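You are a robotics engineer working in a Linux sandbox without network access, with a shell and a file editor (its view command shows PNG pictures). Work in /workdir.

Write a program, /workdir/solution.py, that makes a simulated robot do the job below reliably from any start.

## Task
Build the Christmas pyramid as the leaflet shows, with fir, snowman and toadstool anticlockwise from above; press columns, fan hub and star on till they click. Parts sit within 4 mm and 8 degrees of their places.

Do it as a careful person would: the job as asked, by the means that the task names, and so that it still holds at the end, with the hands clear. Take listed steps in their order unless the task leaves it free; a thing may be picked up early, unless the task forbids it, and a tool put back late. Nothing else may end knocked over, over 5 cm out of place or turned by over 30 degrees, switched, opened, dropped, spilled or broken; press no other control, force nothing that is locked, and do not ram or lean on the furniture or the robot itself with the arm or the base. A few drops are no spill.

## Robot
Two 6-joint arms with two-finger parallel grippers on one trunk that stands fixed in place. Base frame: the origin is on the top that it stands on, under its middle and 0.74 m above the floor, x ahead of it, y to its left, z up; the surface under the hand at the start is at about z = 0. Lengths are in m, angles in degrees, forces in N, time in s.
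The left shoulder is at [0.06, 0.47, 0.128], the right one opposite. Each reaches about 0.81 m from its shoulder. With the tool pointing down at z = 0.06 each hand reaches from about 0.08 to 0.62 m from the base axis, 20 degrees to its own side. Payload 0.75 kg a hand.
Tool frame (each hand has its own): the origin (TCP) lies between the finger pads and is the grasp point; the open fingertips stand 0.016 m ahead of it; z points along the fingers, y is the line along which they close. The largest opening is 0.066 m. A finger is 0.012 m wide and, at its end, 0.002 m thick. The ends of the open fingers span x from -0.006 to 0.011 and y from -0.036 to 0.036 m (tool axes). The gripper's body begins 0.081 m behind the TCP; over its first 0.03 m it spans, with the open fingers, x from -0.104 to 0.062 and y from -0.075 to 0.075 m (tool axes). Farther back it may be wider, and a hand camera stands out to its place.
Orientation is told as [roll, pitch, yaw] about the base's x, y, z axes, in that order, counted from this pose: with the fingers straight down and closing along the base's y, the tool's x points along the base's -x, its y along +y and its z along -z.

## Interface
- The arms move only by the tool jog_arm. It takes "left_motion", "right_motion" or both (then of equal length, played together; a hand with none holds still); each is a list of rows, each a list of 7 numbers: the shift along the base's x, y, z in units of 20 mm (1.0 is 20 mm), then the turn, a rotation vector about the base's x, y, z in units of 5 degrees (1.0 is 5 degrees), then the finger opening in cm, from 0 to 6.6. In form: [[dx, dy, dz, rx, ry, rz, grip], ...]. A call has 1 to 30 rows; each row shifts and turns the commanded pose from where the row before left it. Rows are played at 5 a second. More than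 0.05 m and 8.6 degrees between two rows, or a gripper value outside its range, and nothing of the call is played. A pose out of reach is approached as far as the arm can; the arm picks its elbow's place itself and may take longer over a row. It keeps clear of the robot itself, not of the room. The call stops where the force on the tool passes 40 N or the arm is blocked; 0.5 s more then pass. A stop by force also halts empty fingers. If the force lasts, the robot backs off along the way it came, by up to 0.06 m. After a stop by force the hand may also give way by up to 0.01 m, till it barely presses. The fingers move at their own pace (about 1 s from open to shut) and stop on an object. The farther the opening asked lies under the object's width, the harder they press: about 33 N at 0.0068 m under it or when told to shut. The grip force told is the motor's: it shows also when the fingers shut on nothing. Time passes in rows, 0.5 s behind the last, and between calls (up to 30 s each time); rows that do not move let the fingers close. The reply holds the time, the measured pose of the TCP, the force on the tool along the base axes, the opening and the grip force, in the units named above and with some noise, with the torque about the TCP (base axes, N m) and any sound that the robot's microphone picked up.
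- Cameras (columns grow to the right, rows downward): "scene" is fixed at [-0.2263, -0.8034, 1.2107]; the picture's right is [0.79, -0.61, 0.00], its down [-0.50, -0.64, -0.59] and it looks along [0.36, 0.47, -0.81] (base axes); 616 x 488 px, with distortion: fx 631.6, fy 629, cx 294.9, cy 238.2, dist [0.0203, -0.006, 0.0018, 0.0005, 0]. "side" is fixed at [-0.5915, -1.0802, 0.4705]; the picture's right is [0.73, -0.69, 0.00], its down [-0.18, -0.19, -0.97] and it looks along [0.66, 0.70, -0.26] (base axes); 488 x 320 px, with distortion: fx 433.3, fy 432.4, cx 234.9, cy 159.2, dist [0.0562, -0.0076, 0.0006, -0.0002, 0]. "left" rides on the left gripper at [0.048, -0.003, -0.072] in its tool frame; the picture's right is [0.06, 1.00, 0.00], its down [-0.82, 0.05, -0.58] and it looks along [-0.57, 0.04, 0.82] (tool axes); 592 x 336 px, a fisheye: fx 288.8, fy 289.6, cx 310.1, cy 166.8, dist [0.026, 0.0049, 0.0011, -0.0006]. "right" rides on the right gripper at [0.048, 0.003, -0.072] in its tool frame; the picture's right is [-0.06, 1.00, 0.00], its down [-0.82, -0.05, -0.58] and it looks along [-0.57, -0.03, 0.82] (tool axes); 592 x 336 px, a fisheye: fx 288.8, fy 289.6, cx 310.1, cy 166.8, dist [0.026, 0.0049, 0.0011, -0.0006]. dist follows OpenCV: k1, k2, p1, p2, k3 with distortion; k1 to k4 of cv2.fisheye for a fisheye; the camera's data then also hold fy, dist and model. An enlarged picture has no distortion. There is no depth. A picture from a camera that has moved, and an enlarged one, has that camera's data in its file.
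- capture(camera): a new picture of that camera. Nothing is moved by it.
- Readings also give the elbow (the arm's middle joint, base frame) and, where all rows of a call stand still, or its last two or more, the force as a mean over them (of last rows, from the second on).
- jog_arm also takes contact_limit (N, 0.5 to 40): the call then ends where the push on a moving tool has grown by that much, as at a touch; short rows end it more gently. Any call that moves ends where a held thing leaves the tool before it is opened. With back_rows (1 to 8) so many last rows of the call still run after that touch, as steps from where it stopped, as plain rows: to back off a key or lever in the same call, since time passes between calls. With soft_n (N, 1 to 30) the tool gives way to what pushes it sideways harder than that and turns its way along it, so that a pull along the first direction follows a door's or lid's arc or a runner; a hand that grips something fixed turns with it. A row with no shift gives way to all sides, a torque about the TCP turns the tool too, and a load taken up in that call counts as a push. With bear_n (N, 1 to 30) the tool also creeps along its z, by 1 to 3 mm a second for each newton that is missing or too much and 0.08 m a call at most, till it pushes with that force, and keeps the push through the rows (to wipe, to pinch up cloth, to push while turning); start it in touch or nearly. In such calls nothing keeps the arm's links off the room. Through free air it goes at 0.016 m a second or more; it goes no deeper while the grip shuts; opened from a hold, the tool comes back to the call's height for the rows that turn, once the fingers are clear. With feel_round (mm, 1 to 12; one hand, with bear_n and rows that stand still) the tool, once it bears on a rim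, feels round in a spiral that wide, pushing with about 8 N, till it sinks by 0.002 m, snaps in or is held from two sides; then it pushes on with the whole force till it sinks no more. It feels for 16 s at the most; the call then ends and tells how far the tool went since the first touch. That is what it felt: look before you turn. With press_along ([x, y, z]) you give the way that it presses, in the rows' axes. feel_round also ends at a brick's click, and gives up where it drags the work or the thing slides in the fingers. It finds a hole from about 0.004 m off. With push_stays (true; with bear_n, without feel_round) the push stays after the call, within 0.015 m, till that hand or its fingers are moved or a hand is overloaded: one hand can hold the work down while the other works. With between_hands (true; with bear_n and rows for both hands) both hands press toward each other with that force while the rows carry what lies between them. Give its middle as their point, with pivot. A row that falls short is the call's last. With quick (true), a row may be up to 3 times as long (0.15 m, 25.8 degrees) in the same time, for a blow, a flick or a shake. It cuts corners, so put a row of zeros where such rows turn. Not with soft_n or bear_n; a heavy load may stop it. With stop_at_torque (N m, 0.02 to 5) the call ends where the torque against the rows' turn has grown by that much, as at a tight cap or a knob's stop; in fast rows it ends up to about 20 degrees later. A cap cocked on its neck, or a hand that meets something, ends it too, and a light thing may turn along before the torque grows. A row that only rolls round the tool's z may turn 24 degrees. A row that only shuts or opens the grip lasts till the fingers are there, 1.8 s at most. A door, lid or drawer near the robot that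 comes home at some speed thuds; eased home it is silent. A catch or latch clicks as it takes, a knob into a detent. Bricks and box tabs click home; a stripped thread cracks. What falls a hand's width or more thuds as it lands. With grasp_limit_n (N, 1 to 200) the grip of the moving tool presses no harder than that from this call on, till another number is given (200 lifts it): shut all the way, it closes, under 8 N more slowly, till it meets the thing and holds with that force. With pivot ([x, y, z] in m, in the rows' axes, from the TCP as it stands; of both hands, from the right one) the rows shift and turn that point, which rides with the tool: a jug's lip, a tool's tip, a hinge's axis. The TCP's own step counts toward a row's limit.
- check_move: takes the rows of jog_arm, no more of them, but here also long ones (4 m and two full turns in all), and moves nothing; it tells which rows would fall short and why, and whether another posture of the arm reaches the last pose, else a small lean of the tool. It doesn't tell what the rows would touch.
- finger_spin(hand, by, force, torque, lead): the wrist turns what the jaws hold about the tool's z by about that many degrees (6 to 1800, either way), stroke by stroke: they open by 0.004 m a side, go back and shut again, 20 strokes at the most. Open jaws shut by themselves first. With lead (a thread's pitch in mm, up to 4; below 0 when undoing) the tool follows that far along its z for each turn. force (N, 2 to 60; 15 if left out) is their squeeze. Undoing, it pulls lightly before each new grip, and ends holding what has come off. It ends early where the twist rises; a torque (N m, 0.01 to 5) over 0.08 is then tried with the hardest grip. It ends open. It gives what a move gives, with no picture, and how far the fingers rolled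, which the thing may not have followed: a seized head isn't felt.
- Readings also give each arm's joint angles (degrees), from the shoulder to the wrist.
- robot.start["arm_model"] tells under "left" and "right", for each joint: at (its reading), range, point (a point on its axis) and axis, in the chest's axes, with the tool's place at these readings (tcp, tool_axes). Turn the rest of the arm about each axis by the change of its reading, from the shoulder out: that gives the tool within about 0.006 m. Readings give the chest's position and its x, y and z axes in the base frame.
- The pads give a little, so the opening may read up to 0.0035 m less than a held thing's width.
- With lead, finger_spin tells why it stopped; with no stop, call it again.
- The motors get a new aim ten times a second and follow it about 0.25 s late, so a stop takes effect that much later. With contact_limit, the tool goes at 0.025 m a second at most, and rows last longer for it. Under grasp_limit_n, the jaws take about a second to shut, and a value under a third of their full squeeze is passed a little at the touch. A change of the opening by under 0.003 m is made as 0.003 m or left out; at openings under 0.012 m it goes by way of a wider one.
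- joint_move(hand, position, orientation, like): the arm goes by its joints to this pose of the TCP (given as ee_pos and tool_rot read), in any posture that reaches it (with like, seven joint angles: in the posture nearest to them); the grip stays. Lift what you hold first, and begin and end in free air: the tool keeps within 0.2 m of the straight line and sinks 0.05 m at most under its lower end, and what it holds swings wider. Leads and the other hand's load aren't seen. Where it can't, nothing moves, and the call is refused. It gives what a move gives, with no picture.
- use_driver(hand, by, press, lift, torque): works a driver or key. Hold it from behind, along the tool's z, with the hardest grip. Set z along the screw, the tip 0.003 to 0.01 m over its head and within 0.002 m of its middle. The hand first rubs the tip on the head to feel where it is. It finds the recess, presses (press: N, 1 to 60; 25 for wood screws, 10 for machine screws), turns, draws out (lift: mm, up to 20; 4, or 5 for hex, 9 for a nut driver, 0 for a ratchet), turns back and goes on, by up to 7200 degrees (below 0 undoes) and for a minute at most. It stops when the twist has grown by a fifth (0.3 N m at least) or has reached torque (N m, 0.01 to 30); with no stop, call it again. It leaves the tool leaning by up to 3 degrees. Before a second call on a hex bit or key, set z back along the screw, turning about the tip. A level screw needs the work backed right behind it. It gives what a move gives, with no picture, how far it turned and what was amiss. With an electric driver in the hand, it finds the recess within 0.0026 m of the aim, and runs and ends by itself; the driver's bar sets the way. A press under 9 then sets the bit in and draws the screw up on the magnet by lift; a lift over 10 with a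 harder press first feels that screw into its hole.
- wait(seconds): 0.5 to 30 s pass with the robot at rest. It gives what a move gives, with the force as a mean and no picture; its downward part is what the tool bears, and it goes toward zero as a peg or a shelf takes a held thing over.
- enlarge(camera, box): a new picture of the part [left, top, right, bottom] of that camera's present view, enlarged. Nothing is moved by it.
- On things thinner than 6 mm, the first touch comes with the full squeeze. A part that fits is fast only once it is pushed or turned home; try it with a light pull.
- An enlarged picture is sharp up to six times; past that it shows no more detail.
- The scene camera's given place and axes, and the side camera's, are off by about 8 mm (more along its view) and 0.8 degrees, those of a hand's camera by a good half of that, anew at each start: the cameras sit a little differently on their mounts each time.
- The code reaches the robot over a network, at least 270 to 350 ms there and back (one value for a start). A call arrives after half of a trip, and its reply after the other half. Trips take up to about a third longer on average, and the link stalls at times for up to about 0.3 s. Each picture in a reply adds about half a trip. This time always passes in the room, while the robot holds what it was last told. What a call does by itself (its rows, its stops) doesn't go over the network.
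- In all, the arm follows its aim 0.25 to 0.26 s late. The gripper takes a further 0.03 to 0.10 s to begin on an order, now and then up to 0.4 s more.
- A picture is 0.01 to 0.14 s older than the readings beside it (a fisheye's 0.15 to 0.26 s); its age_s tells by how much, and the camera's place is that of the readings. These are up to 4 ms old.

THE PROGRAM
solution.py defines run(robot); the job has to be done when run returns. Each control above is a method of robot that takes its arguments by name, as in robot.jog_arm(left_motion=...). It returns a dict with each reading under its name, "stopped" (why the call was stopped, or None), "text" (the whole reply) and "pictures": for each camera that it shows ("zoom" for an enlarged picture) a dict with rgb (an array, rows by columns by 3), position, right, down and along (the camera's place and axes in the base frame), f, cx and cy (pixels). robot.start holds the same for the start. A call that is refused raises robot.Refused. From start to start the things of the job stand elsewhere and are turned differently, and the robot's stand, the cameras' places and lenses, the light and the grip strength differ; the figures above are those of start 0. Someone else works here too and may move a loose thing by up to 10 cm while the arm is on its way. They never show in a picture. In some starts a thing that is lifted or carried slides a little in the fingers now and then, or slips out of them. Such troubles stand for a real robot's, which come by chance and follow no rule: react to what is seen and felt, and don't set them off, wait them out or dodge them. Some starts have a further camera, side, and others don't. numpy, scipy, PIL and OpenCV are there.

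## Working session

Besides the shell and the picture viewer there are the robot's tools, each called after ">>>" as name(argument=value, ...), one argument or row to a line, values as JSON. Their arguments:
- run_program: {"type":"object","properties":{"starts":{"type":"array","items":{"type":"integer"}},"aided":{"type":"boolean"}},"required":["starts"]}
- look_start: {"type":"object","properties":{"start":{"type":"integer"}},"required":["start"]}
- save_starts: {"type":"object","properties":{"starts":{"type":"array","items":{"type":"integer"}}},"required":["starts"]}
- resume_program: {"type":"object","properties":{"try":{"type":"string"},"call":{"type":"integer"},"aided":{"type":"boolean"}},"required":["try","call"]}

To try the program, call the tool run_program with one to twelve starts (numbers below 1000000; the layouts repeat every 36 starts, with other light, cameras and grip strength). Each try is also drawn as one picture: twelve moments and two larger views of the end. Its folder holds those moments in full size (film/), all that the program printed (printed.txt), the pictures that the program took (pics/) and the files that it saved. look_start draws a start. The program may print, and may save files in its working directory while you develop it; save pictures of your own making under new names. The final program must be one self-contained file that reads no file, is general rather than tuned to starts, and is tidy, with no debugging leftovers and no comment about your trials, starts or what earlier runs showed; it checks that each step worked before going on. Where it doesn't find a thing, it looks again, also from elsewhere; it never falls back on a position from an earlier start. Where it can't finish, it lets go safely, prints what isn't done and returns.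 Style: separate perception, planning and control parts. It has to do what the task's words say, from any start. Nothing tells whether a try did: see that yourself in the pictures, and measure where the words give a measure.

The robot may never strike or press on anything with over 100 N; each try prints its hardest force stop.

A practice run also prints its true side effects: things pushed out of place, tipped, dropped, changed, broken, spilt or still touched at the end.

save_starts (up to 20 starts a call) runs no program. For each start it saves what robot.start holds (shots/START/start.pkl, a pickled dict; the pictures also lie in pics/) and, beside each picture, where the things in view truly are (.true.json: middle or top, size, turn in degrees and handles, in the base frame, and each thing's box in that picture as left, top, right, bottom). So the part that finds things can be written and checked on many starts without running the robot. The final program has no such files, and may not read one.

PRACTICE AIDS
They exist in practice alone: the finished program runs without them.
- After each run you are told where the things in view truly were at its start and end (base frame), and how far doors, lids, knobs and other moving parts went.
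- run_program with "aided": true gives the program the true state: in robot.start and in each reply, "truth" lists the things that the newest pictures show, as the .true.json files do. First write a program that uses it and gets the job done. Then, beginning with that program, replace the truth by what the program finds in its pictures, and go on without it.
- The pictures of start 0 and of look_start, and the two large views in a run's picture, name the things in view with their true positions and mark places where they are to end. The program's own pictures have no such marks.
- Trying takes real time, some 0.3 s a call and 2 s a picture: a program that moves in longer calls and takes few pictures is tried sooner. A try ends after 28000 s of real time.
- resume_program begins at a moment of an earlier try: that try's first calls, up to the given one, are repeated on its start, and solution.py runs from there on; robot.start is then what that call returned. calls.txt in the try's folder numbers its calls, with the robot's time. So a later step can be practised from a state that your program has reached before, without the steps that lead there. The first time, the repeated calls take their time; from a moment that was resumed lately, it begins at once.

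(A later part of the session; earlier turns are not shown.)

>>> run_program(
  starts=[44,45,46,47,48,49,50,53],
)

```text
start 44: the program ran to its end; ended at 956 s after 356 calls; force stops 0; side effects: py disc is still touched; picture: runs/032_start44/film.png
truly, at the start (base frame, m): round pyramid base middle [0.34, 0.02, 0.023], turned -90.0 degrees; spindle turntable middle [0.253, -0.173, 0.068], turned -93.0 degrees; little fir middle [0.487, -0.008, 0.028], turned -14.0 degrees; little snowman middle [0.183, -0.277, 0.026], turned 152.0 degrees; little toadstool middle [0.125, -0.2, 0.021], turned -98.0 degrees; thin taper middle [0.381, -0.432, 0.04], turned -69.0 degrees; thin taper middle [0.432, -0.412, 0.04], turned -69.0 degrees; thin taper middle [0.483, -0.392, 0.04], turned -69.0 degrees; three-armed yoke middle [0.435, -0.179, 0.006], turned -91.0 degrees; fan vane middle [0.464, 0.479, 0.008], turned -38.0 degrees; fan vane middle [0.36, 0.16, 0.008], turned 174.0 degrees; fan vane middle [0.32, 0.445, 0.008], turned 39.0 degrees; fan vane middle [0.149, 0.176, 0.008], turned 84.0 degrees; fan vane middle [0.237, 0.277, 0.008], turned -32.0 degrees; fan vane middle [0.483, 0.352, 0.008], turned 66.0 degrees; turned column middle [0.36, -0.38, 0.078], turned -69.0 degrees
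truly, at the end (base frame, m): round pyramid base middle [0.34, 0.02, 0.023], turned -90.0 degrees; spindle turntable middle [0.304, -0.466, 0.254], turned -131.0 degrees; little fir middle [0.487, -0.008, 0.028], turned -14.0 degrees; little snowman middle [0.183, -0.277, 0.026], turned 152.0 degrees; little toadstool middle [0.125, -0.2, 0.021], turned -98.0 degrees; thin taper middle [0.381, -0.432, 0.04], turned -69.0 degrees; thin taper middle [0.432, -0.412, 0.04], turned -69.0 degrees; thin taper middle [0.483, -0.392, 0.04], turned -69.0 degrees; three-armed yoke middle [0.435, -0.179, 0.006], turned -91.0 degrees; fan vane middle [0.464, 0.479, 0.008], turned -38.0 degrees; fan vane middle [0.36, 0.16, 0.008], turned 174.0 degrees; fan vane middle [0.32, 0.445, 0.008], turned 39.0 degrees; fan vane middle [0.149, 0.176, 0.008], turned 84.0 degrees; fan vane middle [0.237, 0.277, 0.008], turned -32.0 degrees; fan vane middle [0.483, 0.352, 0.008], turned 66.0 degrees; turned column middle [0.36, -0.38, 0.078], turned -69.0 degrees
  235 !! the turntable is not between the fingers | None
  333 !! the turntable is not between the fingers | None
  436 !! the turntable is not between the fingers | None
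  544 !! the turntable is not between the fingers | None
  655 !! the turntable is not between the fingers | None
  762 !! the turntable is not between the fingers | None
  944 !! the turntable is not between the fingers | None
While stopping: the turntable is not between the fingers.
Not fitted: turntable, fir, snowman, toadstool, column, column, column, taper, taper, taper, yoke, hub, vane, vane, vane, vane, vane, vane, star
calls 356 real 1230 cpu 69

start 45: the program ran to its end; ended at 2414 s after 963 calls; force stops 0; side effects: none; picture: runs/032_start45/film.png
truly, at the start (base frame, m): round pyramid base middle [0.34, 0.02, 0.023], turned -90.0 degrees; spindle turntable middle [0.154, -0.157, 0.068], turned 170.0 degrees; little fir middle [0.194, -0.271, 0.028], turned 149.0 degrees; little snowman middle [0.283, -0.296, 0.026], turned -180.0 degrees; little toadstool middle [0.254, -0.235, 0.021], turned -174.0 degrees; thin taper middle [0.354, -0.413, 0.04], turned -96.0 degrees; thin taper middle [0.409, -0.419, 0.04], turned -96.0 degrees; thin taper middle [0.464, -0.425, 0.04], turned -96.0 degrees; three-armed yoke middle [0.418, -0.217, 0.006], turned -158.0 degrees; fan vane middle [0.298, 0.313, 0.008], turned 143.0 degrees; fan vane middle [0.36, 0.17, 0.008], turned -174.0 degrees; fan vane middle [0.439, 0.43, 0.008], turned -67.0 degrees; fan vane middle [0.449, 0.344, 0.03], turned 5.0 degrees; fan vane middle [0.159, 0.267, 0.008], turned 170.0 degrees; fan vane middle [0.297, 0.458, 0.008], turned 70.0 degrees; turned column middle [0.36, -0.357, 0.078], turned -96.0 degrees
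truly, at the end (base frame, m): round pyramid base middle [0.34, 0.02, 0.023], turned -90.0 degrees; spindle turntable middle [0.34, 0.02, 0.096], turned 7.0 degrees; little fir middle [0.344, -0.014, 0.064], turned -40.0 degrees; little snowman middle [0.368, 0.04, 0.062], turned 68.0 degrees; little toadstool middle [0.309, 0.033, 0.057], turned -19.0 degrees; thin taper middle [0.382, 0.093, 0.058], turned -14.0 degrees; thin taper middle [0.256, 0.02, 0.058], turned 105.0 degrees; thin taper middle [0.382, -0.053, 0.058], turned -163.0 degrees; three-armed yoke middle [0.332, 0.034, 0.135], turned 30.0 degrees; fan vane middle [0.278, 0.018, 0.169], turned -178.0 degrees; fan vane middle [0.402, 0.022, 0.169], turned 2.0 degrees; fan vane middle [0.311, -0.035, 0.169], turned -118.0 degrees; fan vane middle [0.369, 0.075, 0.169], turned 62.0 degrees; fan vane middle [0.373, -0.033, 0.169], turned -58.0 degrees; fan vane middle [0.307, 0.073, 0.169], turned 122.0 degrees; turned column middle [0.306, 0.08, 0.083], turned -60.0 degrees
 1515 !! no star can be brought to its place | None
 1725 !! no star can be brought to its place | None
 1811 !! no star can be brought to its place | None
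 1893 !! no star can be brought to its place | None
 2100 !! no star can be brought to its place | None
 2186 !! no star can be brought to its place | None
 2399 !! no star can be brought to its place | None
Not fitted: star
calls 963 real 3039 cpu 147

start 46: the program ran to its end; ended at 2097 s after 825 calls; force stops 0; side effects: none; picture: runs/032_start46/film.png
truly, at the start (base frame, m): round pyramid base middle [0.335, 0.023, 0.023], turned -89.0 degrees; spindle turntable middle [0.254, -0.243, 0.068], turned 179.0 degrees; little fir middle [0.124, -0.17, 0.028], turned -120.0 degrees; little snowman middle [0.603, -0.356, 0.026], turned 72.0 degrees; little toadstool middle [0.329, -0.151, 0.021], turned -78.0 degrees; thin taper middle [0.358, -0.398, 0.04], turned -100.0 degrees; thin taper middle [0.412, -0.408, 0.04], turned -100.0 degrees; thin taper middle [0.467, -0.417, 0.04], turned -100.0 degrees; three-armed yoke middle [0.432, -0.196, 0.006], turned -92.0 degrees; fan vane middle [0.324, 0.375, 0.008], turned -45.0 degrees; fan vane middle [0.439, 0.472, 0.008], turned 0.0 degrees; fan vane middle [0.191, 0.374, 0.008], turned 127.0 degrees; fan vane middle [0.522, 0.366, 0.008], turned 170.0 degrees; fan vane middle [0.362, 0.205, 0.008], turned -95.0 degrees; fan vane middle [0.152, 0.083, 0.008], turned 179.0 degrees; turned column middle [0.368, -0.343, 0.078], turned -100.0 degrees
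truly, at the end (base frame, m): round pyramid base middle [0.335, 0.023, 0.023], turned -89.0 degrees; spindle turntable middle [0.335, 0.023, 0.096], turned 116.0 degrees; little fir middle [0.365, 0.038, 0.064], turned 163.0 degrees; little snowman middle [0.307, 0.042, 0.062], turned 34.0 degrees; little toadstool middle [0.333, -0.011, 0.057], turned 109.0 degrees; thin taper middle [0.25, 0.022, 0.058], turned -104.0 degrees; thin taper middle [0.376, 0.097, 0.058], turned -11.0 degrees; thin taper middle [0.378, -0.049, 0.058], turned 2.0 degrees; three-armed yoke middle [0.352, 0.023, 0.135], turned -89.0 degrees; fan vane middle [0.281, 0.054, 0.169], turned 150.0 degrees; fan vane middle [0.389, 0.054, 0.169], turned 30.0 degrees; fan vane middle [0.281, -0.008, 0.169], turned -150.0 degrees; fan vane middle [0.335, 0.085, 0.169], turned 90.0 degrees; fan vane middle [0.335, -0.039, 0.169], turned -90.0 degrees; fan vane middle [0.389, -0.008, 0.169], turned -30.0 degrees; turned column middle [0.301, -0.037, 0.083], turned -60.0 degrees
 1409 !! the vane is not where it was | None
 1590 !! the vane has been moved | None
 1720 !! the vane has been moved | None
The pyramid is built.
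calls 825 real 2649 cpu 96

start 47: the program ran to its end; ended at 2355 s after 927 calls; force stops 0; side effects: none; picture: runs/032_start47/film.png
truly, at the start (base frame, m): round pyramid base middle [0.34, 0.02, 0.023], turned -90.0 degrees; spindle turntable middle [0.249, -0.179, 0.068], turned 169.0 degrees; little fir middle [0.261, -0.434, 0.028], turned -170.0 degrees; little snowman middle [0.266, -0.275, 0.026], turned -7.0 degrees; little toadstool middle [0.169, -0.37, 0.021], turned 115.0 degrees; thin taper middle [0.351, -0.45, 0.04], turned -71.0 degrees; thin taper middle [0.403, -0.431, 0.04], turned -71.0 degrees; thin taper middle [0.455, -0.413, 0.04], turned -71.0 degrees; three-armed yoke middle [0.447, -0.199, 0.006], turned -88.0 degrees; fan vane middle [0.426, 0.503, 0.008], turned 85.0 degrees; fan vane middle [0.209, 0.342, 0.008], turned 145.0 degrees; fan vane middle [0.482, 0.206, 0.014], turned 91.0 degrees; fan vane middle [0.328, 0.46, 0.008], turned -92.0 degrees; fan vane middle [0.327, 0.281, 0.008], turned -101.0 degrees; fan vane middle [0.55, 0.4, 0.008], turned -74.0 degrees; turned column middle [0.332, -0.397, 0.078], turned -71.0 degrees
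truly, at the end (base frame, m): round pyramid base middle [0.34, 0.02, 0.023], turned -90.0 degrees; spindle turntable middle [0.34, 0.02, 0.096], turned 132.0 degrees; little fir middle [0.347, -0.013, 0.064], turned -85.0 degrees; little snowman middle [0.366, 0.043, 0.062], turned 21.0 degrees; little toadstool middle [0.308, 0.031, 0.057], turned -174.0 degrees; thin taper middle [0.382, -0.053, 0.058], turned 173.0 degrees; thin taper middle [0.383, 0.093, 0.058], turned 21.0 degrees; thin taper middle [0.256, 0.02, 0.058], turned 150.0 degrees; three-armed yoke middle [0.358, 0.02, 0.135], turned -90.0 degrees; fan vane middle [0.393, 0.053, 0.169], turned 32.0 degrees; fan vane middle [0.288, -0.013, 0.169], turned -148.0 degrees; fan vane middle [0.286, 0.05, 0.169], turned 152.0 degrees; fan vane middle [0.342, -0.042, 0.169], turned -88.0 degrees; fan vane middle [0.395, -0.009, 0.169], turned -28.0 degrees; fan vane middle [0.338, 0.082, 0.169], turned 92.0 degrees; turned column middle [0.306, -0.04, 0.083], turned -30.0 degrees
  500 !! the vane is not between the fingers | None
  638 !! the vane is not between the fingers | None
 1213 !! the taper does not go into its place | None
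 2016 !! the star is not between the fingers | None
 2118 !! the star is not between the fingers | None
 2226 !! the star is not between the fingers | None
 2337 !! the left arm was stopped: stopped in row 5 (left hand): the held thing left the tool; the commanded pose is now the measured one | stopped in row 5 (left hand): the held thing left the tool; the commanded pose is now the measured one
While stopping: the star is not between the fingers.
Not fitted: star
calls 927 real 2876 cpu 106

start 48: the program ran to its end; ended at 327 s after 123 calls; force stops 0; side effects: none; picture: runs/032_start48/film.png
truly, at the start (base frame, m): round pyramid base middle [0.327, 0.028, 0.023], turned -94.0 degrees; spindle turntable middle [0.088, -0.203, 0.068], turned -9.0 degrees; little fir middle [0.289, -0.483, 0.028], turned 170.0 degrees; little snowman middle [0.211, -0.454, 0.026], turned -134.0 degrees; little toadstool middle [0.464, -0.474, 0.021], turned -167.0 degrees; thin taper middle [0.293, -0.391, 0.04], turned -98.0 degrees; thin taper middle [0.348, -0.399, 0.04], turned -98.0 degrees; thin taper middle [0.402, -0.407, 0.04], turned -98.0 degrees; three-armed yoke middle [0.306, -0.19, 0.006], turned 15.0 degrees; fan vane middle [0.306, 0.331, 0.03], turned -175.0 degrees; fan vane middle [0.479, 0.283, 0.008], turned -163.0 degrees; fan vane middle [0.311, 0.261, 0.03], turned -175.0 degrees; fan vane middle [0.328, 0.45, 0.008], turned 38.0 degrees; fan vane middle [0.177, 0.232, 0.008], turned 17.0 degrees; fan vane middle [0.449, 0.417, 0.008], turned 143.0 degrees; turned column middle [0.301, -0.336, 0.078], turned -98.0 degrees
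truly, at the end (base frame, m): round pyramid base middle [0.327, 0.028, 0.023], turned -94.0 degrees; spindle turntable middle [0.327, 0.028, 0.096], turned -149.0 degrees; little fir middle [0.289, -0.483, 0.028], turned 170.0 degrees; little snowman middle [0.211, -0.454, 0.026], turned -134.0 degrees; little toadstool middle [0.174, -0.139, 0.013], turned -24.0 degrees; thin taper middle [0.293, -0.391, 0.04], turned -98.0 degrees; thin taper middle [0.348, -0.399, 0.04], turned -98.0 degrees; thin taper middle [0.402, -0.407, 0.04], turned -98.0 degrees; three-armed yoke middle [0.306, -0.19, 0.006], turned 15.0 degrees; fan vane middle [0.306, 0.331, 0.03], turned -175.0 degrees; fan vane middle [0.479, 0.283, 0.008], turned -163.0 degrees; fan vane middle [0.311, 0.261, 0.03], turned -175.0 degrees; fan vane middle [0.328, 0.45, 0.008], turned 38.0 degrees; fan vane middle [0.177, 0.232, 0.008], turned 17.0 degrees; fan vane middle [0.449, 0.417, 0.008], turned 143.0 degrees; turned column middle [0.301, -0.336, 0.078], turned -98.0 degrees
  282 !! the right arm was stopped: out of reach | None
  285 !! the right arm was stopped: out of reach | None
  288 !! the right arm was stopped: out of reach | None
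  290 !! the right arm was stopped: out of reach | None
  293 !! the right arm was stopped: out of reach | None
  296 !! the right arm was stopped: out of reach | None
  299 !! the right arm was stopped: out of reach | None
Not fitted: fir, snowman, toadstool, column, column, column, taper, taper, taper, yoke, hub, vane, vane, vane, vane, vane, vane, star
calls 123 real 390 cpu 34

start 49: the program ran to its end; ended at 2285 s after 864 calls; force stops 0; side effects: none; picture: runs/032_start49/film.png
truly, at the start (base frame, m): round pyramid base middle [0.341, 0.02, 0.023], turned -93.0 degrees; spindle turntable middle [0.176, -0.166, 0.068], turned 85.0 degrees; little fir middle [0.282, -0.384, 0.028], turned -117.0 degrees; little snowman middle [0.214, -0.357, 0.026], turned 151.0 degrees; little toadstool middle [0.541, -0.46, 0.021], turned 38.0 degrees; thin taper middle [0.39, -0.39, 0.04], turned -84.0 degrees; thin taper middle [0.445, -0.384, 0.04], turned -84.0 degrees; thin taper middle [0.499, -0.378, 0.04], turned -84.0 degrees; three-armed yoke middle [0.401, -0.183, 0.006], turned -89.0 degrees; fan vane middle [0.301, 0.426, 0.008], turned -115.0 degrees; fan vane middle [0.401, 0.503, 0.008], turned 168.0 degrees; fan vane middle [0.152, 0.308, 0.008], turned 34.0 degrees; fan vane middle [0.529, 0.397, 0.008], turned 29.0 degrees; fan vane middle [0.155, 0.112, 0.008], turned 169.0 degrees; fan vane middle [0.314, 0.304, 0.008], turned 152.0 degrees; turned column middle [0.384, -0.334, 0.078], turned -84.0 degrees
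truly, at the end (base frame, m): round pyramid base middle [0.34, 0.018, 0.023], turned -93.0 degrees; spindle turntable middle [0.34, 0.018, 0.096], turned 9.0 degrees; little fir middle [0.345, -0.016, 0.064], turned 10.0 degrees; little snowman middle [0.366, 0.039, 0.062], turned -147.0 degrees; little toadstool middle [0.307, 0.03, 0.057], turned 32.0 degrees; thin taper middle [0.378, -0.057, 0.058], turned 18.0 degrees; thin taper middle [0.386, 0.088, 0.058], turned 167.0 degrees; thin taper middle [0.256, 0.023, 0.058], turned -96.0 degrees; three-armed yoke middle [0.357, 0.017, 0.135], turned -93.0 degrees; fan vane middle [0.361, -0.041, 0.169], turned -70.0 degrees; fan vane middle [0.401, 0.007, 0.169], turned -10.0 degrees; fan vane middle [0.3, -0.03, 0.169], turned -130.0 degrees; fan vane middle [0.318, 0.076, 0.169], turned 110.0 degrees; fan vane middle [0.379, 0.065, 0.169], turned 50.0 degrees; fan vane middle [0.278, 0.028, 0.169], turned 170.0 degrees; turned column middle [0.409, 0.014, 0.083], turned -48.0 degrees
  612 !! the left arm was stopped: stopped in row 4 (left hand): the held thing left the tool; the commanded pose is now the measured one | stopped in row 4 (left hand): the held thing left the tool; the commanded pose is now the measured one
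 1516 !! the vane does not go into its place | None
 1986 !! the vane is not seen to be home | None
The pyramid is built.
calls 864 real 2884 cpu 105

start 50: the program ran to its end; ended at 2056 s after 794 calls; force stops 0; side effects: none; picture: runs/032_start50/film.png
truly, at the start (base frame, m): round pyramid base middle [0.34, 0.02, 0.023], turned -90.0 degrees; spindle turntable middle [0.217, -0.183, 0.068], turned -81.0 degrees; little fir middle [0.219, -0.404, 0.028], turned -81.0 degrees; little snowman middle [0.59, -0.29, 0.026], turned 66.0 degrees; little toadstool middle [0.353, -0.518, 0.021], turned -30.0 degrees; thin taper middle [0.383, -0.439, 0.04], turned -71.0 degrees; thin taper middle [0.436, -0.421, 0.04], turned -71.0 degrees; thin taper middle [0.488, -0.404, 0.04], turned -71.0 degrees; three-armed yoke middle [0.442, -0.185, 0.006], turned -83.0 degrees; fan vane middle [0.177, 0.265, 0.008], turned 163.0 degrees; fan vane middle [0.491, 0.39, 0.008], turned -152.0 degrees; fan vane middle [0.161, 0.168, 0.008], turned 75.0 degrees; fan vane middle [0.385, 0.174, 0.008], turned -180.0 degrees; fan vane middle [0.353, 0.25, 0.03], turned 180.0 degrees; fan vane middle [0.345, 0.485, 0.008], turned 135.0 degrees; turned column middle [0.366, -0.386, 0.078], turned -71.0 degrees
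truly, at the end (base frame, m): round pyramid base middle [0.34, 0.02, 0.023], turned -90.0 degrees; spindle turntable middle [0.34, 0.02, 0.096], turned 87.0 degrees; little fir middle [0.321, -0.008, 0.064], turned -176.0 degrees; little snowman middle [0.373, 0.018, 0.062], turned 179.0 degrees; little toadstool middle [0.325, 0.051, 0.057], turned -35.0 degrees; thin taper middle [0.382, 0.093, 0.058], turned -151.0 degrees; thin taper middle [0.382, -0.053, 0.058], turned -133.0 degrees; thin taper middle [0.256, 0.02, 0.058], turned -68.0 degrees; three-armed yoke middle [0.331, 0.005, 0.135], turned 150.0 degrees; fan vane middle [0.402, 0.024, 0.169], turned 4.0 degrees; fan vane middle [0.305, 0.072, 0.169], turned 124.0 degrees; fan vane middle [0.312, -0.035, 0.169], turned -116.0 degrees; fan vane middle [0.368, 0.076, 0.169], turned 64.0 degrees; fan vane middle [0.278, 0.017, 0.169], turned -176.0 degrees; fan vane middle [0.374, -0.031, 0.169], turned -56.0 degrees; turned column middle [0.305, -0.04, 0.083], turned -29.0 degrees
 1608 !! the left arm was stopped: stopped in row 4 (left hand): the held thing left the tool; the commanded pose is now the measured one | stopped in row 4 (left hand): the held thing left the tool; the commanded pose is now the measured one
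 1717 !! the left arm was stopped: stopped in row 7 (left hand): the held thing left the tool; the commanded pose is now the measured one | stopped in row 7 (left hand): the held thing left the tool; the commanded pose is now the measured one
 1851 !! the star is not between the fingers | None
The pyramid is built.
calls 794 real 2514 cpu 90

start 53: the program ran to its end; ended at 2660 s after 958 calls; force stops 0; side effects: none; picture: runs/032_start53/film.png
truly, at the start (base frame, m): round pyramid base middle [0.352, 0.029, 0.023], turned -94.0 degrees; spindle turntable middle [0.189, -0.161, 0.068], turned -78.0 degrees; little fir middle [0.148, -0.277, 0.028], turned -19.0 degrees; little snowman middle [0.069, -0.34, 0.026], turned -71.0 degrees; little toadstool middle [0.221, -0.26, 0.021], turned 7.0 degrees; thin taper middle [0.405, -0.45, 0.04], turned -71.0 degrees; thin taper middle [0.457, -0.433, 0.04], turned -71.0 degrees; thin taper middle [0.509, -0.415, 0.04], turned -71.0 degrees; three-armed yoke middle [0.376, -0.202, 0.006], turned -112.0 degrees; fan vane middle [0.308, 0.405, 0.008], turned -155.0 degrees; fan vane middle [0.539, 0.29, 0.008], turned -12.0 degrees; fan vane middle [0.366, 0.321, 0.03], turned -180.0 degrees; fan vane middle [0.436, 0.19, 0.008], turned 163.0 degrees; fan vane middle [0.513, 0.48, 0.008], turned 1.0 degrees; fan vane middle [0.165, 0.347, 0.008], turned -135.0 degrees; turned column middle [0.387, -0.397, 0.078], turned -71.0 degrees
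truly, at the end (base frame, m): round pyramid base middle [0.354, 0.038, 0.023], turned -101.0 degrees; spindle turntable middle [0.289, 0.253, 0.056], turned 176.0 degrees; little fir middle [0.313, 0.22, 0.071], turned -4.0 degrees; little snowman middle [0.303, 0.271, 0.012], turned 54.0 degrees; little toadstool middle [0.255, 0.217, 0.066], turned 4.0 degrees; thin taper middle [0.382, -0.041, 0.058], turned -142.0 degrees; thin taper middle [0.409, 0.101, 0.058], turned 175.0 degrees; thin taper middle [0.272, 0.053, 0.058], turned -72.0 degrees; three-armed yoke middle [0.279, 0.29, 0.046], turned 4.0 degrees; fan vane middle [0.295, 0.325, 0.122], turned -87.0 degrees; fan vane middle [0.349, 0.322, 0.089], turned -6.0 degrees; fan vane middle [0.24, 0.335, 0.032], turned 174.0 degrees; fan vane middle [0.275, 0.263, 0.016], turned -156.0 degrees; fan vane middle [0.241, 0.332, 0.09], turned 177.0 degrees; fan vane middle [0.349, 0.326, 0.032], turned -1.0 degrees; turned column middle [0.309, -0.015, 0.083], turned -36.0 degrees
  945 !! the right arm was stopped: stopped in row 7 (right hand): the held thing left the tool; the commanded pose is now the measured one | stopped in row 7 (right hand): the held thing left the tool; the commanded pose is now the measured one
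 1544 !! the vane is not where it was | None
 1869 !! the vane is not where it was | None
 2136 !! no vane can be brought to its place | None
 2424 !! no vane can be brought to its place | None
stopped: wall clock
calls 957 real 4100 cpu 774
```

```bash
cd /workdir; sed -n 1,200p runs/032_start44/trace.txt | grep -v checkpoint | cut -c1-220 | head -60; echo; grep -v checkpoint runs/032_start48/trace.txt | cut -c1-200 | tail -25
```

```text
  206 stock [('rack', 0.66), ('tray', 0.77), ('turntable', 0.73), ('yoke', 0.8), ('hub', 0.7), ('column', 0.77), ('column', 0.74), ('column', 0.61), ('taper', 0.91), ('taper', 0.9), ('taper', 0.89), ('vane', 0.9), ('vane
  206 == turntable r tilt20v pt[0.0, 0.0, 80.0] c0.1 e71  at [ 252.1 -174.1    0.1]
  226 see turntable q0.73 0.74 n524 [ 1.6  1.4 -1.9  0.1 -0.2  0.8] [1]
  230 land [-0.1  1.4  0.7] j[ 0.2 -0.1  0.  -0.2 -0.3  0.3]
  230 see turntable q0.71 0.70 n1091 [ 0.   0.2 -0.3 -0.  -0.   0.4] [2]
  230 pad miss [ 1.1 -0.7  0.6]
  232 gap 11.6 of 12.9 force 33.0
  235 gap 4.4 of 12.9 force 32.8
  235 !! the turntable is not between the fingers | None
  313 base anew q0.66 0.66 [ 1.4  0.2 -0.2 -0.3 -0.  -0.3]
  317 whole q0.68 n582 [-1.3 -0.7 -0.3 -0.  -0.   0. ]
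  317 confirm base q0.67 n582 [-0. -0. -0. -0. -0. -0.] [3]
  324 whole q0.86 n553 [ 0.1  0.7 -0.2  0.   0.   0.1]
  324 confirm base q0.87 n552 [-0.  0.  0.  0.  0. -0.] [4]
  324 occupant turntable q0.01 n1036 [ 0.1 -0.2  4.1 -1.  -1.9 -0. ] [5]
  324 stock [('rack', 0.97), ('tray', 0.65), ('yoke', 0.98), ('hub', 0.69), ('column', 0.91), ('column', 0.75), ('column', 0.81), ('taper', 0.97), ('taper', 0.8), ('taper', 0.98), ('vane', 0.81), ('vane', 0.87), ('vane',
  330 == set aside turntable r tilt20v pt[0.0, 0.0, 80.0] c0.1 e154
  333 gap 4.8 of 12.9 force 32.7
  333 !! the turntable is not between the fingers | None
  411 base anew q0.78 0.78 [ 0.9 -0.1 -0.2 -0.5 -0.1  0.1]
  415 whole q0.79 n580 [-0.9 -0.4 -0.5  0.  -0.  -0.1]
  415 confirm base q0.79 n580 [-0. -0. -0.  0. -0. -0.] [6]
  425 whole q0.87 n551 [-0.1  0.4 -0.1  0.   0.   0. ]
  425 confirm base q0.87 n551 [ 0.  0. -0.  0.  0.  0.] [7]
  425 occupant turntable q0.01 n1032 [ 0.2 -0.1  2.7 -0.4 -1.  -0.1] [8]
  425 stock [('rack', 0.95), ('tray', 0.62), ('yoke', 0.99), ('hub', 0.66), ('column', 0.79), ('column', 0.71), ('column', 0.82), ('taper', 0.97), ('taper', 0.77), ('taper', 0.99), ('vane', 0.82), ('vane', 0.77), ('vane'
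  430 == set aside turntable r tilt20v pt[0.0, 0.0, 80.0] c0.1 e97
  436 gap 4.8 of 12.9 force 32.6
  436 !! the turntable is not between the fingers | None
  516 base anew q0.77 0.77 [ 1.1  0.  -0.2 -0.5 -0.1  0.1]
  520 whole q0.79 n581 [-1.4 -0.3 -0.4  0.  -0.  -0.1]
  520 confirm base q0.78 n581 [-0. -0. -0.  0. -0. -0.] [9]
  530 whole q0.86 n549 [ 0.5  0.3 -0.3  0.   0.  -0. ]
  530 confirm base q0.86 n549 [ 0. -0. -0.  0.  0. -0.] [10]
  530 occupant turntable q0.01 n1042 [ 0.1 -0.1  1.4  0.5  0.9  0.5] [11]
  530 stock [('rack', 0.95), ('tray', 0.6), ('yoke', 0.98), ('hub', 0.65), ('column', 0.83), ('column', 0.67), ('column', 0.8), ('taper', 0.97), ('taper', 0.93), ('taper', 0.98), ('vane', 0.77), ('vane', 0.72), ('vane', 
  535 == set aside turntable r tilt20v pt[0.0, 0.0, 80.0] c0.1 e133
  544 gap 4.8 of 12.9 force 32.8
  544 !! the turntable is not between the fingers | None
  626 base anew q0.78 0.78 [ 0.7 -0.2 -0.2 -0.4 -0.1  0.1]
  630 whole q0.80 n576 [-0.9 -0.2 -0.4  0.  -0.  -0.2]
  630 confirm base q0.80 n576 [-0. -0. -0.  0. -0.  0.] [12]
  639 whole q0.86 n551 [ 0.3  0.2 -0.4  0.   0.   0.1]
  639 confirm base q0.87 n550 [ 0. -0. -0.  0.  0.  0.] [13]
  639 occupant turntable q0.00 n1041 [-0.1 -0.1  1.6  0.4  0.3 -0. ] [14]
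  639 stock [('rack', 0.93), ('tray', 0.57), ('yoke', 0.98), ('hub', 0.66), ('column', 0.89), ('column', 0.75), ('column', 0.82), ('taper', 0.96), ('taper', 0.82), ('taper', 0.97), ('vane', 0.75), ('vane', 0.67), ('vane'
  646 == set aside turntable r tilt20v pt[0.0, 0.0, 80.0] c0.1 e135
  655 gap 4.8 of 12.9 force 33.2
  655 !! the turntable is not between the fingers | None
  736 base anew q0.67 0.67 [ 0.8 -0.2 -0.1 -0.3  0.  -0.1]
  740 whole q0.68 n582 [-1.3 -0.1 -0.4 -0.  -0.   0. ]
  740 confirm base q0.68 n582 [-0. -0. -0. -0. -0. -0.] [15]
  747 whole q0.86 n552 [ 0.4  0.4 -0.2  0.   0.   0.1]
  747 confirm base q0.86 n552 [ 0. -0. -0.  0.  0.  0.] [16]
  747 occupant turntable q0.01 n1037 [-0.1 -0.   3.6 -0.8 -1.9  0.1] [17]
  747 stock [('rack', 0.94), ('tray', 0.58), ('yoke', 0.98), ('hub', 0.67), ('column', 0.86), ('column', 0.73), ('column', 0.81), ('taper', 0.97), ('taper', 0.81), ('taper', 0.98), ('vane', 0.69), ('vane', 0.6), ('vane',
  753 == set aside turntable r tilt20v pt[0.0, 0.0, 80.0] c0.1 e102
  762 gap 4.6 of 12.9 force 32.9
  762 !! the turntable is not between the fingers | None
  842 base anew q0.79 0.79 [-0.7  0.2 -0.1  0.2 -0.  -0.2]

  249 sink to 12.5: at 12.9 off [1.7 0.2] F[3.3, 5.8, 0.1] 
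  252 sink to 6.5: at 6.5 off [ 1.1 -0.7] F[2.1, 1.0, -0.9] 
  254 sink to -1.0: at -0.1 off [ 1.3 -0.1] F[1.6, 3.7, 0.7] 
  264 whole q0.83 n494 [ 0.  -0.2 -0.7 -0.   0.  -0.1]
  264 confirm base q0.80 n434 [-0.2 -0.2 -0.  -0.   0.   0.1] [5]
  264 occupant turntable q0.91 n346 [ 0.5  0.9 -0.5  0.4 -0.1 -0.6] [6]
  264 whole q0.84 n494 [-0.1 -0.1 -0.3 -0.   0.  -0. ]
  264 confirm turntable q0.91 n602 [ 0.2  0.5 -0.3  0.   0.  -0.1] [7]
  264 == toadstool r tilt60v pt[0.0, 0.0, 27.0] c8.8 e55  at [ 473.2 -471.5    0. ]
  270 see toadstool q0.76 0.77 n172 [-2.4  1.7  2.2 -0.2  0.   6.2] [8]
  275 land [ 0.1 -1.1 -1.2] j[-0.1  0.   0.  -0.2 -0.2  0.1]
  275 see toadstool q0.54 0.43 n459 [ 0.3 -1.5  0.5 -0.1  0.2  3.4] [9]
  275 pad miss [-1.2 -0.1 -1.3]
  277 gap 26.6 of 28.0 force 26.0
  280 gap 26.6 of 28.0 force 26.3
  282 !! the right arm was stopped: out of reach | None
  285 !! the right arm was stopped: out of reach | None
  288 !! the right arm was stopped: out of reach | None
  290 !! the right arm was stopped: out of reach | None
  293 !! the right arm was stopped: out of reach | None
  296 !! the right arm was stopped: out of reach | None
  299 !! the right arm was stopped: out of reach | None
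  299 == set aside toadstool r tilt60v pt[0.0, 0.0, 27.0] c0.7 e103
  305 gap 26.2 of 28.0 force 26.0
  305 see toadstool q0.66 0.66 n282 [ 0.3  0.6 -1.7  0.1 -1.2 -2.2] [10]
```

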